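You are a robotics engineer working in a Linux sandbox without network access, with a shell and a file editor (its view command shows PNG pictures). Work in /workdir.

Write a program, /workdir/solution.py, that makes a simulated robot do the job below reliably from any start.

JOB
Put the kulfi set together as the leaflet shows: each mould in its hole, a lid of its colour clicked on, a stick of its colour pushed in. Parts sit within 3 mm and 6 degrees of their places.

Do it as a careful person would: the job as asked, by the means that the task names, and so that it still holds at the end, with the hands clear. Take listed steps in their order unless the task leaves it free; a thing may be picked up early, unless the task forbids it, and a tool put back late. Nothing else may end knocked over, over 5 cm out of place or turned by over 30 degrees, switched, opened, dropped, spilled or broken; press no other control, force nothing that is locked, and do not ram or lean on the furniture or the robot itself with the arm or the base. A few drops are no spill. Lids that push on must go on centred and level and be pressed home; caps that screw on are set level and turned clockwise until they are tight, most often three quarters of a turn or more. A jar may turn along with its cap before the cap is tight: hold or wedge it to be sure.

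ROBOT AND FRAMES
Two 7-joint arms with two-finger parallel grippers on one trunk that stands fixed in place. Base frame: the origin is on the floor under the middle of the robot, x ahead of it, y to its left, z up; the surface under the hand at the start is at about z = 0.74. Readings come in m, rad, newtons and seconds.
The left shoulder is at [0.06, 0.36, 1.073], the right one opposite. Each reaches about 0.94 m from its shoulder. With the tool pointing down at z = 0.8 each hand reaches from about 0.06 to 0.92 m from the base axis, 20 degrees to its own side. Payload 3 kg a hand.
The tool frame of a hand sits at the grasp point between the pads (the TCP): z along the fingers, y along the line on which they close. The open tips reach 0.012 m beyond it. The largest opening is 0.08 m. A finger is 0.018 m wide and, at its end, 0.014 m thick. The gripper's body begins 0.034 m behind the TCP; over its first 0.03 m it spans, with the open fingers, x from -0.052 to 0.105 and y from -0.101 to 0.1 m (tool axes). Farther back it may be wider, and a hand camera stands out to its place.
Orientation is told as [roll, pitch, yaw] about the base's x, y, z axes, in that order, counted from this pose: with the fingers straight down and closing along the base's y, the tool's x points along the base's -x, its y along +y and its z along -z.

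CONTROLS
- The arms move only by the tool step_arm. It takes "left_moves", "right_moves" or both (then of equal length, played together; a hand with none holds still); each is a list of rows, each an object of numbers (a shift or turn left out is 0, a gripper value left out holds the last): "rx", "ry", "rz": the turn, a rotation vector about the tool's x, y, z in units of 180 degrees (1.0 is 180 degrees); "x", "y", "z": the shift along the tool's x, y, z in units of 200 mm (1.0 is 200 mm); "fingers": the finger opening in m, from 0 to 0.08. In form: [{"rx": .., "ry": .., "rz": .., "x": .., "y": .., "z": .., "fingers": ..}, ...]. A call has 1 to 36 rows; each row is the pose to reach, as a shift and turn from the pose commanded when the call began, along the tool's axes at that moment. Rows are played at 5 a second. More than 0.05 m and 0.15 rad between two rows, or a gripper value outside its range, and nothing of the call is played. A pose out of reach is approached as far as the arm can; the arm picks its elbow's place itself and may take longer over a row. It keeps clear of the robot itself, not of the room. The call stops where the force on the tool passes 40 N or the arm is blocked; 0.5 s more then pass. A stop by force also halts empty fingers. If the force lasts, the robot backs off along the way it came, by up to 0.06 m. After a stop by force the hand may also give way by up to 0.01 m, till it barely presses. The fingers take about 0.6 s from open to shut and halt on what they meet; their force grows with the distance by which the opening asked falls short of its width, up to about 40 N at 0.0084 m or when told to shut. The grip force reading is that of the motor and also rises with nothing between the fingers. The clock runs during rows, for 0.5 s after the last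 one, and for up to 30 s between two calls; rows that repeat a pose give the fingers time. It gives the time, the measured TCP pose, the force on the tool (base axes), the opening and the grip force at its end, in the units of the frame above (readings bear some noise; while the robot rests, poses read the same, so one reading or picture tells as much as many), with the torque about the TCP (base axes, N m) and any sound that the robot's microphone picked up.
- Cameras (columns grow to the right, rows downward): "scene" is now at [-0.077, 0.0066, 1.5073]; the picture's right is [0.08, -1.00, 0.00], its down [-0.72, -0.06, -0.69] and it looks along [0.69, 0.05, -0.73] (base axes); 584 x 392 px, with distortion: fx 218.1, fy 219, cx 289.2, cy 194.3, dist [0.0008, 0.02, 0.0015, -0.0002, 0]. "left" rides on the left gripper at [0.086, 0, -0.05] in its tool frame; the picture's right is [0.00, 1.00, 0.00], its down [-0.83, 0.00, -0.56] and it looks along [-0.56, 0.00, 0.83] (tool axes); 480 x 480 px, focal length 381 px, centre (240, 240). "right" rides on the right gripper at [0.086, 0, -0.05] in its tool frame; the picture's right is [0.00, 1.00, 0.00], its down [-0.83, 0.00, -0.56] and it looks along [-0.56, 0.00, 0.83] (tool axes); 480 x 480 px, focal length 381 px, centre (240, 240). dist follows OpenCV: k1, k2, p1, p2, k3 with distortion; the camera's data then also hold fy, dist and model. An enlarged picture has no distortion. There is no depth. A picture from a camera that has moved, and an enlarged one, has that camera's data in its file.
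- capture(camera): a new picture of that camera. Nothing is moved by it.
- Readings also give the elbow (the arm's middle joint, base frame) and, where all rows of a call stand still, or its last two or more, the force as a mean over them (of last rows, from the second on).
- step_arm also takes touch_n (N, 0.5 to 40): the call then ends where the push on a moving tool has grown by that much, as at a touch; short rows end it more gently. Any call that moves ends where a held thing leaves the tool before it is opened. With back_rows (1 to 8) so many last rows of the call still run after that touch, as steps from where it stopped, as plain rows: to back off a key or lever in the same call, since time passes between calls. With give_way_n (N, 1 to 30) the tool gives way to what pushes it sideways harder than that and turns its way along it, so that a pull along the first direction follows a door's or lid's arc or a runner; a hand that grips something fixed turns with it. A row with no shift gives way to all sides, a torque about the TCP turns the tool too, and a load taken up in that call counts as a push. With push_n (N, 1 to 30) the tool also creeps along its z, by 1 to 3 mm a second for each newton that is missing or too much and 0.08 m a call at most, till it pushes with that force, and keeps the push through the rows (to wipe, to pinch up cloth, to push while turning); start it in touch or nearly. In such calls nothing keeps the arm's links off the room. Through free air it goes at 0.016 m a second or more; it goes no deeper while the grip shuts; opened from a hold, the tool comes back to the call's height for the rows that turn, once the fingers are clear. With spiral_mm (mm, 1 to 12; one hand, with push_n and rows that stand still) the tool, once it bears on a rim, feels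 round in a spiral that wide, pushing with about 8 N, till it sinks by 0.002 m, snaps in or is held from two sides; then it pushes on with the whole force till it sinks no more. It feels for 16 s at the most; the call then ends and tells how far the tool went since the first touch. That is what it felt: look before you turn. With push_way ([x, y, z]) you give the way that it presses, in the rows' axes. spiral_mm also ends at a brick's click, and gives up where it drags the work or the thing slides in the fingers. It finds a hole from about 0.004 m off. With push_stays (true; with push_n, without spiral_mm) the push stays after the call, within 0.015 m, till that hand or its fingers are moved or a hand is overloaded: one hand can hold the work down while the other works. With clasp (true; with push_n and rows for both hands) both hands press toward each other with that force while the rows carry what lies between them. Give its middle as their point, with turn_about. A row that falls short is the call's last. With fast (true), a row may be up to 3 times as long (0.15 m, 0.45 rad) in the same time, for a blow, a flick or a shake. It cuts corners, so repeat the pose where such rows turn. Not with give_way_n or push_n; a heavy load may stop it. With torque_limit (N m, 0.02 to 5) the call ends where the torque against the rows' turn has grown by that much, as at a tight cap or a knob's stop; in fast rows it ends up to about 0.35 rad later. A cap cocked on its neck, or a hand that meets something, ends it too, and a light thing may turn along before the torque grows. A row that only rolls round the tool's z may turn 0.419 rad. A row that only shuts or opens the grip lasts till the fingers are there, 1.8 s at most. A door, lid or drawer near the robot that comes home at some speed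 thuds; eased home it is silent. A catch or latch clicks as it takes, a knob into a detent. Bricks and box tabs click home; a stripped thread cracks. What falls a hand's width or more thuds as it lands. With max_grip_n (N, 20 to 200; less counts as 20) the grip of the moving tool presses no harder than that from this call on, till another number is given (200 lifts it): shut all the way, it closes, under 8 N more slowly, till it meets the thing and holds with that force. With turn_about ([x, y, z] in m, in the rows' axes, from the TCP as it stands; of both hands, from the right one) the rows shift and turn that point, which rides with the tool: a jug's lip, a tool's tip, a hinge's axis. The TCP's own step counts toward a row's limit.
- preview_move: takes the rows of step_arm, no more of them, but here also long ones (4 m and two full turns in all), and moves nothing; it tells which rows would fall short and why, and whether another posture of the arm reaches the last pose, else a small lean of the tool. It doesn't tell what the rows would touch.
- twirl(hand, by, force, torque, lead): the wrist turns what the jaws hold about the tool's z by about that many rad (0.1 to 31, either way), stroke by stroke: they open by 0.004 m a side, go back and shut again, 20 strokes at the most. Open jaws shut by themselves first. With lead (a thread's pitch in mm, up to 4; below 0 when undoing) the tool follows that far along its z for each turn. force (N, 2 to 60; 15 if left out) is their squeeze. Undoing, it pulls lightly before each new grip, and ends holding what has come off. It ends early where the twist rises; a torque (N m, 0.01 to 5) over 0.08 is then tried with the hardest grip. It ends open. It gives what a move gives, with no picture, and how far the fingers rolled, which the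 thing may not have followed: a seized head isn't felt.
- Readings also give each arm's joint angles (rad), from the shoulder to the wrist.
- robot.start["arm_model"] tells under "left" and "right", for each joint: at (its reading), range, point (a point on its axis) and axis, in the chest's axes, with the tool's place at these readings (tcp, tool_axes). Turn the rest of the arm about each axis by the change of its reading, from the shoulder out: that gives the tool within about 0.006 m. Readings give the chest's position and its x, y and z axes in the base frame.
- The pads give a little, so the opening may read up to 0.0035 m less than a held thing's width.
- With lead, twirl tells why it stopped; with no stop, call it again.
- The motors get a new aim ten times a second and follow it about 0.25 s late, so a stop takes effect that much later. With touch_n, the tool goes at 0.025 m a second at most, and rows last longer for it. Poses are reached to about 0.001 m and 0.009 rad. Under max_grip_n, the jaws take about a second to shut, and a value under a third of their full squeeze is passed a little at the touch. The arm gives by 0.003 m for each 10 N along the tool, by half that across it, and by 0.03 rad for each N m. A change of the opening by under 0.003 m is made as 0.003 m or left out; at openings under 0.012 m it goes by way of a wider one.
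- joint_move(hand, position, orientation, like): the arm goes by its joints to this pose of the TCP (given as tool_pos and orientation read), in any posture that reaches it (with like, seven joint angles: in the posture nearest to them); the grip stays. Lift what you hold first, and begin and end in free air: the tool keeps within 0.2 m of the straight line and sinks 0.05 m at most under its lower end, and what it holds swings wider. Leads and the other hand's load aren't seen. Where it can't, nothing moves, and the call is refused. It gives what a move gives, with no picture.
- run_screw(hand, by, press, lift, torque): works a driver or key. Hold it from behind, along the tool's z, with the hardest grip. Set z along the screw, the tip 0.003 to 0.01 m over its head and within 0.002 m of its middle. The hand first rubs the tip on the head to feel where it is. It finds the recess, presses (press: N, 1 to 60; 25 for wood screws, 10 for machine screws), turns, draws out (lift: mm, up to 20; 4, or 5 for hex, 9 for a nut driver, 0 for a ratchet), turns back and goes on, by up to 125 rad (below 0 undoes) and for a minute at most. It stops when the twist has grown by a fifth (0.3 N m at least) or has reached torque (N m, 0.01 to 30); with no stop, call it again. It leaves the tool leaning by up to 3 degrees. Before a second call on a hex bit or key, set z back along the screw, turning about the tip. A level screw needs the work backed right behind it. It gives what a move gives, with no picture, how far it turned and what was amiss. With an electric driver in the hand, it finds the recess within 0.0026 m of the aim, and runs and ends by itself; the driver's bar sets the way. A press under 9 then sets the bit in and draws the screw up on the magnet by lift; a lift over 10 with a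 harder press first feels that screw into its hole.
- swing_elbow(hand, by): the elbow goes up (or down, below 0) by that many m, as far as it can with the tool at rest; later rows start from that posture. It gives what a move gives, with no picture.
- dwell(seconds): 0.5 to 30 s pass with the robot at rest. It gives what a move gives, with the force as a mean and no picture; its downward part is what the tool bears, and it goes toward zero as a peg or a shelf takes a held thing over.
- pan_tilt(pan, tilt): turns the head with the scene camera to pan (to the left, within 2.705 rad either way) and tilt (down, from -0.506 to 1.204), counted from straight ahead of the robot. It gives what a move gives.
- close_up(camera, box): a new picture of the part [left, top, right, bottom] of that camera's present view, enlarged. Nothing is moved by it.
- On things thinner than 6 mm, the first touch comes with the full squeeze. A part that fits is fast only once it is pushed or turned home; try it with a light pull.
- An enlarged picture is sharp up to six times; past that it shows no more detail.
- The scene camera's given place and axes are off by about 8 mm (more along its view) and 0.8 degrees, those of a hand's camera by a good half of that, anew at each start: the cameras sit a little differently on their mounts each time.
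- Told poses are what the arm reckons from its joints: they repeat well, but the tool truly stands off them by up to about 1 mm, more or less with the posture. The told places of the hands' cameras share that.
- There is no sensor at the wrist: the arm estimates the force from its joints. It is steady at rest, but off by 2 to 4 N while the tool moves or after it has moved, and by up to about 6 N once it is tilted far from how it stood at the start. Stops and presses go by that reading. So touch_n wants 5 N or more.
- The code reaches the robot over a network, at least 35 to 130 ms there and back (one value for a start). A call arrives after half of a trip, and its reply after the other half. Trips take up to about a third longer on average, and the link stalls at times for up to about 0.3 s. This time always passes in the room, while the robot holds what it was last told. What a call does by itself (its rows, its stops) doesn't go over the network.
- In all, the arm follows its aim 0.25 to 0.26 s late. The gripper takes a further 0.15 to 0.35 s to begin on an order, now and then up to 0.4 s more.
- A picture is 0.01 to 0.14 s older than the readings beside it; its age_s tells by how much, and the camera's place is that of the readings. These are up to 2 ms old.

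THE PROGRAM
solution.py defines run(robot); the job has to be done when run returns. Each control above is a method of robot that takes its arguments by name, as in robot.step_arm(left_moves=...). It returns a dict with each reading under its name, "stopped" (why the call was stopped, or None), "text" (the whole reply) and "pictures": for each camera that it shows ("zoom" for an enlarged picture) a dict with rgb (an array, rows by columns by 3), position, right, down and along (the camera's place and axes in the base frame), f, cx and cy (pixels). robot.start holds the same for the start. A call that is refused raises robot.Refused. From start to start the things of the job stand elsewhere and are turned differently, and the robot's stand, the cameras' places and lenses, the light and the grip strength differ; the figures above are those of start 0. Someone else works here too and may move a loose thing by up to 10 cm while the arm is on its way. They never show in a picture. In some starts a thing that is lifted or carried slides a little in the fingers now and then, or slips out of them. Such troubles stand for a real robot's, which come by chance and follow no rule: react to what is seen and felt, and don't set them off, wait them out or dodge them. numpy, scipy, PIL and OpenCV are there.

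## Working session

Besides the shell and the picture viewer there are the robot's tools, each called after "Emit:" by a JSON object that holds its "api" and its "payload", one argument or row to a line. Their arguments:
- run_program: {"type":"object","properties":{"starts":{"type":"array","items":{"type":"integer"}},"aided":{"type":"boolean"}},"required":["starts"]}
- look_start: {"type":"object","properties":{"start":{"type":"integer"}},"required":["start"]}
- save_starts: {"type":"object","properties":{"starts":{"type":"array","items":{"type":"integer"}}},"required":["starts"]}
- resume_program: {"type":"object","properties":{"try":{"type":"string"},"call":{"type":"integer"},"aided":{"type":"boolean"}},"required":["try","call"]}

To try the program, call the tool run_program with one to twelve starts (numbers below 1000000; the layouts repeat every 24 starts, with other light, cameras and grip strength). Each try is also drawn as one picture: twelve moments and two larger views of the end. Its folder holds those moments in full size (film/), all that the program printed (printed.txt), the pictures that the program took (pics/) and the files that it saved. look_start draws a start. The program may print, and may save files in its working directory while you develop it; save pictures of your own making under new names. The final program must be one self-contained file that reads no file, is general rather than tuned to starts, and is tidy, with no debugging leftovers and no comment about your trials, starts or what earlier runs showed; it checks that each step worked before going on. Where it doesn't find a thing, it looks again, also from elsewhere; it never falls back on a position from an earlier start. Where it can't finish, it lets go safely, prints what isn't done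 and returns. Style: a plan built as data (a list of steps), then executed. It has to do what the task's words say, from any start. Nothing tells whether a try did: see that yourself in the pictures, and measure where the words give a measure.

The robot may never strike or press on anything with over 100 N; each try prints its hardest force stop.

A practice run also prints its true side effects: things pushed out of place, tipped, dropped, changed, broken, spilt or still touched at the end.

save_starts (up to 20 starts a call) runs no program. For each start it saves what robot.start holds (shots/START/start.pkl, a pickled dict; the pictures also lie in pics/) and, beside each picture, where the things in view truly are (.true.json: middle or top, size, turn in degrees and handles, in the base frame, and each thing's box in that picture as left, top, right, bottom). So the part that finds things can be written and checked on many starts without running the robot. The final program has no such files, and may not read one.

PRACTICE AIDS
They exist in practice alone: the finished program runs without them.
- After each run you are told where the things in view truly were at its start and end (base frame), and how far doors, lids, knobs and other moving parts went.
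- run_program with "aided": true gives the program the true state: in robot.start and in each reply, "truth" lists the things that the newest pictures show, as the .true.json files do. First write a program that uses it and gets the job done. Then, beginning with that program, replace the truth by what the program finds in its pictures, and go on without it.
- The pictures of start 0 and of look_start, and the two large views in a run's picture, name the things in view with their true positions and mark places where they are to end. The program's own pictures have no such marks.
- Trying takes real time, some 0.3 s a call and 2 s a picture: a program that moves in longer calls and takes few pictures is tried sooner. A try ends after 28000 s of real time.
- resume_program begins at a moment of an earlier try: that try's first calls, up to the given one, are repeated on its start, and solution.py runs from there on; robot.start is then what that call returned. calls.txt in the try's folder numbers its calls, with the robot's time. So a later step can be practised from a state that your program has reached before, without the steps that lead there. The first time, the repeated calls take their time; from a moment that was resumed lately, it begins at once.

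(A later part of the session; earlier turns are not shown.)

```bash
class Job(Bench):
    """The ways to take parts and to fit them."""

    def backed(self, hand, pose, height):
        """The pose drawn back along the fingers, to where the camera sees its place from above the things."""
        height = max(height, hand.over(pose, floor_over(self.things())).at[2] - pose.at[2])
        return pose.shifted(pose.axes[:, 2] * height / pose.axes[2, 2])

    def rise(self, hand):
        hand.go([hand.over(hand.pose, floor_over(self.things()))], step=0.025)

    def pick(self, grasp):
        hand, pose, part = grasp.hand, grasp.pose, self.parts[grasp.load.key]
        self.travel(hand, self.backed(hand, pose, 0.09), grasp.width + 2 * PICK_MARGIN)
        for stage, height in enumerate((max(heights(part)[1] + 0.028, pose.at[2]), pose.at[2], None)):
            seen = self.sight(hand, part, needed=stage == 0)
            between = (pose.at - part.foot) @ part.axis
            pose = pose.shifted((seen.at(between) - part.at(between)) * [1, 1, 0])
            part = self.parts[part.key] = seen
            if height:
                hand.lower(pose.at_height(height))
        if length((pose.at - hand.pose.at)[:2]) > 0.001:
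            hand.lower(pose.at_height(hand.pose.at[2]))
        self.surveyed = False
        hand.fingers(0.0, GRIP_FORCE[part.kind])
        if not -0.005 < hand.gap - grasp.width < 0.002:
            hand.fingers(grasp.width + 2 * PICK_MARGIN)
            raise Moved(f"the fingers did not close on the {part.name}")
        load = hand.pose.to_tool(replace(self.parts.pop(part.key), sunk=0.0))
        load.foot[1] -= load.at(between)[1]
        hand.load, hand.width = load, grasp.width
        self.rise(hand)
        self.measure_load(hand, self.look(hand))

    def release(self, hand):
        part, hand.load = hand.held, None
        self.parts[part.key] = part
        hand.fingers(hand.width + 2 * RELEASE_MARGIN)
        self.rise(hand)

    def put_down(self, transfer):
        """Sets the load down on the table."""
        hand, goal = transfer.grasp.hand, transfer.goal
        self.travel(hand, self.backed(hand, hand.placing(goal, transfer.axes), 0.09))
        view = self.look(hand)
        self.measure_load(hand, view)
        if not self.surveyed and stray_paint(view, goal.middle):
            raise Moved(f"something lies where the {goal.name} was to go")
        pose = hand.placing(goal, transfer.axes)
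        hand.lower(pose.shifted(0.008 * UP))
        hand.follow([pose.shifted(-0.006 * UP)], step=0.003, touch_n=TOUCH)
        self.surveyed = False
        self.release(hand)
        self.parts[goal.key] = self.sight(hand, goal)

    def insert(self, transfer):
        """Lines the load up with its seat, lowers it in, presses it home and looks at it."""
        hand, key = transfer.grasp.hand, transfer.goal.key
        kind = key[0]
        yaw = turn(UP * bearing(transfer.axes[:, 1]))
        for ahead, across in TRIES:
            look = self.backed(hand, hand.placing(self.seat(key), transfer.axes), LOOK_HEIGHT[kind])
            if kind == "stick":   # so that it does not show against its own lid
                look = look.shifted(0.035 * yaw[:, 0] * np.sign(yaw[:, 0] @ (hand.shoulder - look.at)))
            self.travel(hand, look)
            view = self.look(hand)
            self.measure_load(hand, view)
            seat = self.measure_seat(key, view)
            pose = hand.placing(seat, transfer.axes).shifted(yaw @ [across, ahead, 0])
            if angle_between(pose.axes[:, 2], transfer.axes[:, 2]) > 0.1:
                return   # it has turned in the fingers, so the way has to be planned anew
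            above, measured = pose.at_height(hand.pose.at[2]), hand.load
            hand.go([above, above, pose.shifted(UP * (ENTRY[kind] + 0.008))], within=0.0005, step=0.02)
            self.measure_load(hand, self.look(hand))
            if length(hand.load.foot - measured.foot) > 0.003:
                continue
            hand.load = measured
            if hand.follow([pose.shifted(-0.008 * UP)], step=0.01, touch_n=TOUCH):
                if hand.held.foot[2] - seat.foot[2] < (0.004 if kind == "lid" else 0.012):
                    break
        else:
            raise Trouble(f"the {seat.name} does not go in")
        self.surveyed = False
        clicked = self.press(hand, PRESS_FORCE[kind])
        self.release(hand)
        part = self.parts[key] = fit([seat], [self.look(hand)], IN_SEAT)[0]
        if part.support < SURE:
            raise Moved(f"the {seat.name} does not show in its seat")
        if part.foot[2] - seat.foot[2] > 0.0025 or (kind == "lid" and not clicked):
            self.press_from_above(part)
        self.home.add(key)
        self.parts[key] = self.seat(key)

    @staticmethod
    def press(hand, force):
        """Presses straight down; tells whether a click has been heard."""
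        heard = hand.heard
        hand.follow([hand.pose.shifted(-0.03 * UP)], step=0.0015, touch_n=force)
        return "snap" in heard + hand.heard

    def press_from_above(self, part):
        """Presses a part home with the shut fingertips."""
        things = self.things(but=part.key)
        tips = part.at(HEIGHT[part.kind])
        options = []
        for hand, tilt in itertools.product(self.hands, TILTS[::2]):
            axes = tool_axes(YAWS, tilt)
            at = tips - axes @ [0.009 * np.sign(round(tilt, 2)), 0, 0.012]
            costs = awkwardness(hand, at, YAWS, tilt, 0.0, things)
            options.append(Grasp(hand, costs.min(), Pose(at[costs.argmin()], axes[costs.argmin()]), 0.0, part))
        best = cheapest(options)
        hand = best.hand
        self.travel(hand, self.backed(hand, best.pose, 0.06), 0.0)
        seen = self.sight(hand, part)
        hand.lower(best.pose.shifted(seen.foot - part.foot + 0.006 * UP))
        clicked = self.press(hand, PRESS_FORCE[part.kind] + 6)
        self.rise(hand)
        if part.kind == "lid" and not clicked:
            raise Trouble(f"the {part.name} did not click")

    # ------------------------------------------------------------ choosing the way

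    def grasps(self, key, things):
        hand = self.holder()
        if hand:
            return [Grasp(hand, 0.0, hand.pose, hand.width, hand.load)]
        if key not in self.parts:
            raise Moved(f"the {key[1]} {key[0]} is not in sight")
        return [grasp for hand in self.hands for grasp in grasps(hand, self.parts[key], things)]

    def detour(self, key, future=()):
        """The easiest transfer to a free spot of the table from where the part can go on."""
        things = self.things(but=key)
        options = self.grasps(key, things)
        if not options or key[0] == "stick":
            return None
        later = things + list(future)
        room = clearance(self.spots, later, 0.14)
        spans = np.array([length((self.spots - hand.shoulder)[:, :2]) for hand in self.hands])
        found = []
        for lean in (0.0, np.pi / 2):   # what lies upside down is first laid on its side
            for hand, span in zip(self.hands, spans):
                own = [grasp for grasp in options if grasp.hand is hand]
                merit = room - 0.3 * (spans.max(0) - 0.76).clip(0) - 0.3 * (span - 0.7).clip(0)
                merit[(span > 0.77) | (room < RADIUS[key[0]] + 0.025)] = -np.inf
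                for _ in range(4 if own else 0):
                    spot = self.spots[merit.argmax()]
                    upright = Thing(*key, spot)
                    goal = set_on_table(upright.posed(spot, turn([0, lean, 0]) @ UP))
                    there = np.isfinite(merit.max()) and best_transfer(own, goal, things)
                    if there:
                        again = [grasp for other in self.hands for grasp in grasps(other, there.goal, later)]
                        onward = best_transfer(again, upright if lean else self.seat(key), later)
                        found.append(onward and replace(there, cost=there.cost + onward.cost + 1))
                    merit[length(self.spots - spot) < 0.07] = -np.inf
            if any(found) or (key in self.parts and self.parts[key].lean < 1.8):
                break
        return cheapest(found)

    def move_aside(self, key, future=()):
        for _ in range(2):
            transfer = self.detour(key, future)
            if not transfer:
                raise Trouble(f"found no way to move the {key[1]} {key[0]} aside")
            if self.holder():
                return self.put_down(transfer)
            self.pick(transfer.grasp)

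    def free_hands(self, but=None):
        if self.holder() and self.holder().load.key != but:
            self.move_aside(self.holder().load.key)

    # ------------------------------------------------------------ the steps

    def draw_stand_near(self):
        """Brings the stand to where both hands reach its holes, if they do not already."""
        self.free_hands()
        fixtures = [self.rack, self.leaflet] + self.loose("stick")
        for _ in range(len(self.parts)):
            shift, twist, blocking = plan_stand(self.stand, self.hands, fixtures, self.loose("mould", "lid"))
            if not blocking:
                break
            way = [replace(self.stand, foot=foot, axes=turn(UP * yaw))
                   for foot, yaw in zip(*stand_way(self.stand, shift, twist))]
            self.move_aside(blocking[0].key, way[2::2])
        if length(shift) + abs(twist) < 1e-6:
            return
        hand, poses = plan_stand_grasp(self.stand, shift, twist, self.hands, self.things(but=self.stand.key))
        held = poses[0].to_tool(self.stand)
        self.travel(hand, self.backed(hand, poses[0], 0.10), STAND_OPENING)
        stand = self.stand
        for height in (0.03, 0.0):
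            stand = self.sight(hand, stand)
            axes = stand.axes @ held.axes.T
            hand.lower(Pose(stand.foot - axes @ held.foot, axes).at_height(poses[0].at[2] + height))
        self.surveyed = False
        hand.fingers(0.0)
        if not 0.029 < hand.gap < 0.040:
            hand.fingers(STAND_OPENING)
            raise Moved("the fingers did not close on the stand")
        try:
            hand.go([pose.shifted(0.004 * UP) for pose in [hand.pose] + poses[1:]], step=0.015)
            hand.follow([hand.pose.shifted(-0.012 * UP)], step=0.003, touch_n=TOUCH)
        finally:
            self.set_stand(hand.pose.to_base(held))
            hand.fingers(STAND_OPENING)
        hand.go([hand.pose.shifted(0.1 * UP)], step=0.025)
        self.set_stand(self.sight(hand, self.stand))

    def clear_stand(self):
        """Moves away the lids that the filled stand would keep the hands from."""
        self.free_hands()
        moulds = [self.seat(("mould", colour)) for colour in self.colours]
        for lid in self.loose("lid"):
            if length(lid.foot - self.stand.foot) < 0.25:
                things = [thing for thing in self.things(but=lid.key) if thing.kind != "mould"] + moulds
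                if min((grasp.cost for grasp in self.grasps(lid.key, things)), default=np.inf) > 1.2:
                    transfer = self.detour(lid.key, moulds)
                    if transfer:
                        self.move_aside(lid.key, moulds)

    def assemble(self, kind, colour):
        key = kind, colour
        self.free_hands(but=key)
        for _ in range(10):
            things = self.things(but=key)
            direct = best_transfer(self.grasps(key, things), self.seat(key), things)
            transfer = direct if direct and direct.cost < 2.0 else cheapest([direct, self.detour(key)])
            if not transfer:
                break
            if not self.holder():
                self.pick(transfer.grasp)
            elif transfer is direct:
                self.insert(transfer)
            else:
                self.put_down(transfer)
            if key in self.home:
                return
        raise Trouble(f"found no way to bring the {colour} {kind} to its seat")

    def check_set(self):
        """Looks the finished set over from all round."""
        hand = min(self.hands, key=lambda hand: length(self.stand.foot - hand.shoulder))
        views = self.look_round(hand, self.stand.at(0.09))
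        count = len(self.home)
        self.find_stand_again(views)
        self.check_seated(views)
        if len(self.home) < count:
            raise Moved("a part is no longer in its seat")


EOF
cat > src/f_run.py <<'EOF'
# ---------------------------------------------------------------- the plan

ATTEMPTS = 6   # at each step


@dataclass
class Step:
    text: str
    action: callable
    part: tuple = ()   # the kind and colour of the part that it fits
    done: bool = False
    failures: int = 0

    def is_done(self, job):
        return self.part in job.home if self.part else self.done


def make_plan(colours):
    """The leaflet's steps: moulds, lids, sticks; of each the far row, then the near one, from the right."""
    order = colours[2::-1] + colours[:2:-1]
    return [Step("draw the stand into reach", Job.draw_stand_near),
            Step("clear the lids away from the stand", Job.clear_stand),
            *[Step(f"fit the {colour} {kind}", Job.assemble, (kind, colour)) for kind in KINDS for colour in order],
            Step("check the finished set", Job.check_set)]


def carry_out(job, plan):
    """Does the first open step, again and again; gives the steps that stay open."""
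    look_again = False
    while True:
        remaining = [step for step in plan if not step.is_done(job)]
        if not remaining or remaining[0].failures == ATTEMPTS:
            return remaining
        step = remaining[0]
        try:
            if look_again:
                job.find_all(job.survey())
                look_again = False
            else:
                step.action(job, *step.part)
                step.done = True
        except (Trouble, job.robot.Refused) as trouble:
            print(f"{step.text}: {trouble}")
            step.failures += 1
            look_again = bool(job.colours) and job.spots.size > 0


def run(robot):
    job = Job(robot)
    remaining = carry_out(job, [Step("find the set and read the leaflet", Job.learn_table)])
    remaining = remaining or carry_out(job, make_plan(job.colours))
    for hand in job.hands:
        job.park(hand)
    print("Not done: " + "; ".join(step.text for step in remaining) if remaining else "The kulfi set is put together.")
EOF
python - <<'EOF'
p='/workdir/dev/tail.py'; s=open(p).read()
i=s.index("_wrap(Job, 'pick'"); j=s.index("_plan_stand = ")
s=s[:i]+'''_wrap(Job, 'pick', before=lambda j, g: _log('PICK', g.load.name, g.hand.side, 'cost %.2f' % g.cost, 'w %.0f' % (g.width * 1e3), 'at', j.parts[g.load.key].foot * 1e3, 'lean %.0f' % np.degrees(j.parts[g.load.key].lean), _ang(g.pose.axes)))
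_wrap(Job, 'insert', before=lambda j, t: _log(' INSERT cost %.2f' % t.cost, t.goal.foot * 1e3, _ang(t.axes)))
_wrap(Job, 'put_down', before=lambda j, t: _log(' PUT cost %.2f' % t.cost, t.goal.foot * 1e3, 'lean %.0f' % np.degrees(t.goal.lean), _ang(t.axes)))
_wrap(Job, 'press_from_above', before=lambda j, p: print(' PRESS ABOVE', p.name, p.foot * 1e3))
_wrap(Bench, 'sight', after=lambda r, j, hand, thing, **k: _log('   sight', thing.name, 'sup %.2f' % r.support, 'shift', (r.foot - thing.foot) * 1e3, _err(r)))
def _ml(r, j, hand, view):
    d = (hand.load.foot - _S['load'].foot) * 1e3
    _log('   load sup %.2f' % hand.load.support, 'moved %.1f' % length(d), 'foot', hand.load.foot * 1e3, 'axis', np.degrees(hand.load.axis[:2]), _err(hand.held))
_wrap(Bench, 'measure_load', before=lambda j, hand, view: _S.update(load=hand.load), after=_ml)
_wrap(Bench, 'measure_seat', after=lambda r, j, key, view: _log('   seat off', (r.foot - j.seat(key).foot) * 1e3, _err(r)[:0]))
_wrap(Bench, 'find_all', before=lambda j, v: _log('FIND ALL'), after=lambda r, j, v: _log('   found; weak', [(t.name, round(float(t.support), 2)) for t in [j.stand, j.rack] + j.loose(*KINDS) if t.support < 0.7], 'missing', j.missing(), 'home', len(j.home)))
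def _se(r, j, key, v):
    p = j.parts.get(key); t = p and _true(p)
    print('SEARCH', key, p and ('sup %.2f lean %.0f' % (p.support, np.degrees(p.lean)), p.middle * 1e3, _err(p), t and t.get('tilt')))
_wrap(Bench, 'search', after=_se)
_fit = fit
def fit(things, views, slack, *a, **k):
    r = _fit(things, views, slack, *a, **k)
    if slack is IN_SEAT: _log('   seated sup %.2f' % r[0].support, (r[0].foot - things[0].foot) * 1e3, 'lean %.1f' % np.degrees(r[0].lean))
    return r
'''+s[j:]
s=s.replace("def _look2(hand):\n    v = _look(hand);","def _look2(hand, scene):\n    v = _look(hand, scene);")
s=s.replace("_wrap(Job, '__init__'","_wrap(Bench, '__init__'")
open(p,'w').write(s)
EOF
dev/build.sh dev; cat > dev/t11.py <<'EOF'
exec(open('/workdir/dev/lib.py').read())
class Fake:
    start={k:v for s,y in(('left',.55),('right',-.55)) for k,v in{s+'_tool_pos':[.36,y,1.12],s+'_orientation':[0,0,0],s+'_finger_gap':.08}.items()}
r=Run('010_start4'); j=Job(Fake); M=r.mounts()
for h in j.hands: h.mount[:]=M[h.side]
vs=[r.view(n,M[r.V[n-1]['side']]) for n in range(26,36)]; T=r.things(30)
j.stand=T['white stand']; j.leaflet=T['white leaflet']; j.colours=['red','yellow','green','blue','pink','purple']
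t0=time.time(); j.find_all(vs); print(time.time()-t0,[(t.name,round(t.support,2)) for t in j.things()])
hull = cv2.convexHull(np.float32([thing.foot[:2] for thing in j.things()]))
j.spots = np.array([(x, y, TABLE) for x in np.arange(*WORK_AREA[:2], 0.02) for y in np.arange(*WORK_AREA[2:], 0.02) if cv2.pointPolygonTest(hull, (x, y), True) > -0.01])
t0=time.time(); t=j.detour(('lid','blue')); print(time.time()-t0,t.cost,t.grasp.cost,t.grasp.width,t.goal.foot)
t0=time.time(); th=j.things(('lid','red')); t=best_transfer(j.grasps(('lid','red'),th),j.seat(('lid','red')),th); print(time.time()-t0,t.cost)
EOF
python dev/t11.py
```

```text
1715 solution.py
3.98272705078125 [('white stand', np.float64(0.86)), ('wood rack', np.float32(0.75)), ('white leaflet', 0.0), ('red mould', np.float64(0.92)), ('yellow mould', np.float64(0.88)), ('green mould', np.float64(0.86)), ('blue mould', np.float64(0.94)), ('purple mould', np.float64(0.71)), ('pink mould', np.float64(0.96)), ('red lid', np.float64(0.93)), ('yellow lid', np.float64(0.82)), ('green lid', np.float64(0.9)), ('blue lid', np.float64(0.8)), ('purple lid', np.float64(0.9)), ('pink lid', np.float64(0.84)), ('red stick', np.float64(0.8)), ('yellow stick', np.float64(0.78)), ('green stick', np.float64(0.82)), ('blue stick', np.float64(0.85)), ('purple stick', np.float64(0.74)), ('pink stick', np.float64(0.76))]
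1.161451816558838 3.3164217412298673 2.295416886696504 0.016 [0.74 0.2  0.74]
0.3521299362182617 0.12405769551961955
```

```bash
cd /workdir && wc -l src/*.py && cat src/a_head.py
```

```text
  220 src/a_head.py
  541 src/b_vision.py
  165 src/c_arms.py
  168 src/d_planner.py
  483 src/e_job.py
   54 src/f_run.py
 1631 total
"""Puts the kulfi set together as its leaflet shows.

The hand cameras survey the table, are calibrated on what they see, and read the
leaflet.  The stand is drawn to where both hands reach it well.  Then every mould,
lid and stick is looked at, picked, measured in the fingers, lined up with its seat,
pressed home and checked.  The steps are the list that make_plan() builds.
"""
import itertools
from dataclasses import dataclass, field, replace

import cv2
import numpy as np
from scipy.spatial.transform import Rotation

# ---------------------------------------------------------------- the things (m)

TABLE = 0.74
UP = np.array([0.0, 0.0, 1.0])

# Hue (degrees) and least saturation, with the table taken as grey.
PAINTS = {"red": (3, 0.50), "yellow": (47, 0.58), "green": (123, 0.36), "blue": (219, 0.42),
          "purple": (272, 0.34), "pink": (337, 0.25), "wood": (27, 0.36)}
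COLOURS = [name for name in PAINTS if name != "wood"]
LABEL = {name: i + 1 for i, name in enumerate(PAINTS)}
GREY, UNSEEN = 0, 255

# Each part is a stack of convex pieces, each piece a list of circles (radius, height).
SHAPES = {
    "mould": [[(0.013, 0.0), (0.021, 0.073), (0.021, 0.080)]],
    "lid": [[(0.025, 0.0), (0.025, 0.011)], [(0.008, 0.011), (0.008, 0.018)]],
    "stick": [[(0.0017, 0.0), (0.003, 0.004), (0.003, 0.058)],
              [(0.0065, 0.058), (0.0065, 0.089), (0.0056, 0.0912), (0.0035, 0.092)]],
}
HEIGHT = {"mould": 0.080, "lid": 0.018, "stick": 0.092, "stand": 0.050, "rack": 0.040}
RADIUS = {"mould": 0.021, "lid": 0.025, "stick": 0.0065}
LOOSE_FOOT = {"mould": 0.0, "lid": 0.0, "stick": 0.005}        # over the table; sticks in the rack
SEATED_FOOT = {"mould": 0.008, "lid": 0.080, "stick": 0.040}   # over the table, when home
ENTRY = {"mould": 0.042, "lid": 0.008, "stick": 0.058}         # from meeting its seat to home
MOUTH_RADIUS = 0.0195

RACK_HALF = np.array([0.140, 0.028])
STAND_HALF = np.array([0.108, 0.070])
BOXES = {"rack": RACK_HALF, "stand": STAND_HALF}
HOLE_RADIUS = 0.0187
HOLES = np.array([[i * 0.070, j * 0.035] for j in (1, -1) for i in (-1, 0, 1)])

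# The leaflet leans back on a prop.  Its extent counts from the middle of its last panel.
LEAFLET_PITCH, LEAFLET_PANEL_Z, LEAFLET_LEAN = 0.0344, 0.043, np.radians(30)
LEAFLET_ACROSS, LEAFLET_UP = (-0.355, 0.085), (-0.05, 0.28)

WORK_AREA = (0.30, 1.06, -0.66, 0.80)   # x from, x to, y from, y to


def turn(vector):
    return Rotation.from_rotvec(vector).as_matrix()


def unit(vector):
    return vector / np.linalg.norm(vector, axis=-1, keepdims=True)


def heading(angle):
    return np.array([np.cos(angle), np.sin(angle), 0.0])


def wrap(angle):
    return (angle + np.pi) % (2 * np.pi) - np.pi


def bearing(vector):
    return np.arctan2(vector[..., 1], vector[..., 0])


def length(vector):
    return np.linalg.norm(vector, axis=-1)


def angle_between(a, b):
    return float(np.arctan2(length(np.cross(a, b)), a @ b))


def swing(a, b):
    """The least turn that takes the direction a to b."""
    return turn(unit(np.cross(a, b) + [1e-12, 0, 0]) * angle_between(a, b))


class Trouble(Exception):
    """A step did not go as it should; it may be tried again."""


class Moved(Trouble):
    """Something is not where it was; the table has to be looked over."""


@dataclass
class Thing:
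    """A part or the stand: the middle of its foot, and its axes (z is its own up)."""
    kind: str
    colour: str
    foot: np.ndarray
    axes: np.ndarray = field(default_factory=lambda: np.eye(3))
    support: float = 0.0   # share of its outline that the pictures bear out
    sunk: float = 0.0      # how much of it is hidden in a hole

    @property
    def key(self):
        return self.kind, self.colour

    @property
    def name(self):
        return f"{self.colour} {self.kind}"

    @property
    def axis(self):
        return self.axes[:, 2]

    @property
    def lean(self):
        return angle_between(self.axis, UP)

    @property
    def yaw(self):
        return float(bearing(self.axes[:, 0]))

    @property
    def middle(self):
        return self.at(HEIGHT[self.kind] / 2)

    def posed(self, middle, axis):
        return replace(self, foot=middle - axis * HEIGHT[self.kind] / 2, axes=swing(UP, axis))

    def at(self, height):
        return self.foot + self.axis * height

    def to_base(self, points):
        return self.foot + points @ self.axes.T


@dataclass
class Pose:
    """A place and axes of a hand's tool."""
    at: np.ndarray
    axes: np.ndarray

    def shifted(self, by):
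        return Pose(self.at + by, self.axes)

    def at_height(self, z):
        return self.shifted(UP * (z - self.at[2]))

    def to_base(self, thing):
        return replace(thing, foot=self.at + self.axes @ thing.foot, axes=self.axes @ thing.axes)

    def to_tool(self, thing):
        return replace(thing, foot=(thing.foot - self.at) @ self.axes, axes=self.axes.T @ thing.axes)

    def turn_to(self, other):
        return Rotation.from_matrix(self.axes.T @ other.axes).as_rotvec()


def circle(radius, z, count=60):
    angles = np.linspace(0, 2 * np.pi, count, endpoint=False)
    return np.c_[radius * np.cos(angles), radius * np.sin(angles), np.full(count, z)]


def pieces(thing):
    """The thing's convex pieces as clouds of points in the base frame."""
    if thing.kind == "leaflet":
        return [thing.to_base(np.array(list(itertools.product(LEAFLET_ACROSS, LEAFLET_UP, [0]))))]
    if thing.kind in BOXES:
        corners = itertools.product((-1, 1), (-1, 1), (0, 1))
        return [thing.to_base(np.array(list(corners)) * [*BOXES[thing.kind], HEIGHT[thing.kind]])]
    return [thing.to_base(np.vstack([circle(*c) for c in piece])) for piece in SHAPES[thing.kind]]


def heights(thing):
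    """Those of its lowest and its highest point."""
    z = np.vstack(pieces(thing))[:, 2]
    return z.min(), z.max()


def set_on_table(thing):
    return replace(thing, foot=thing.foot + UP * (TABLE - heights(thing)[0]))


def blocks_of(thing):
    """The room that a thing takes, as rounded blocks: x, y, yaw, half length, half width, radius, top."""
    if thing.kind == "leaflet":
        back = np.cross(UP, thing.axes[:, 0])
        rungs = np.linspace(*LEAFLET_UP, 17)
        return [[*(thing.to_base(np.array([np.mean(LEAFLET_ACROSS), low, 0])) + 0.05 * back)[:2], thing.yaw,
                 np.ptp(LEAFLET_ACROSS) / 2, 0.05, 0, thing.foot[2] + high * thing.axes[2, 1]]
                for low, high in zip(rungs, rungs[1:])]
    top = heights(thing)[1]
    if thing.kind in BOXES:
        return [[*thing.foot[:2], thing.yaw, *BOXES[thing.kind], 0, top]]
    half = HEIGHT[thing.kind] / 2 * np.sin(thing.lean)
    return [[*thing.middle[:2], bearing(thing.axis), half, 0, RADIUS[thing.kind], top]]


def floor_over(things):
    """A height at which a hand passes over all but the leaflet."""
    tops = [heights(thing)[1] for thing in things if thing.kind != "leaflet"]
    return max(tops, default=TABLE + 0.1) + 0.02


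def clearance(points, things, enough=0.03):
    """How far each point is from the things, which are taken as solid down to the table."""
    flat = points.reshape(-1, 3)
    least = np.full(len(flat), enough)
    for x, y, yaw, half_x, half_y, radius, top in (block for thing in things for block in blocks_of(thing)):
        span = half_x + half_y + radius + enough
        near = np.flatnonzero((flat[:, 2] < top + enough) & (np.abs(flat[:, 0] - x) < span)
                              & (np.abs(flat[:, 1] - y) < span))
        local = np.abs((flat[near, :2] - [x, y]) @ turn(UP * yaw)[:2, :2]) - [half_x, half_y]
        aside = (length(local.clip(0)) - radius).clip(0)
        least[near] = np.minimum(least[near], np.hypot(aside, (flat[near, 2] - top).clip(0)))
    return least.reshape(points.shape[:-1])
```

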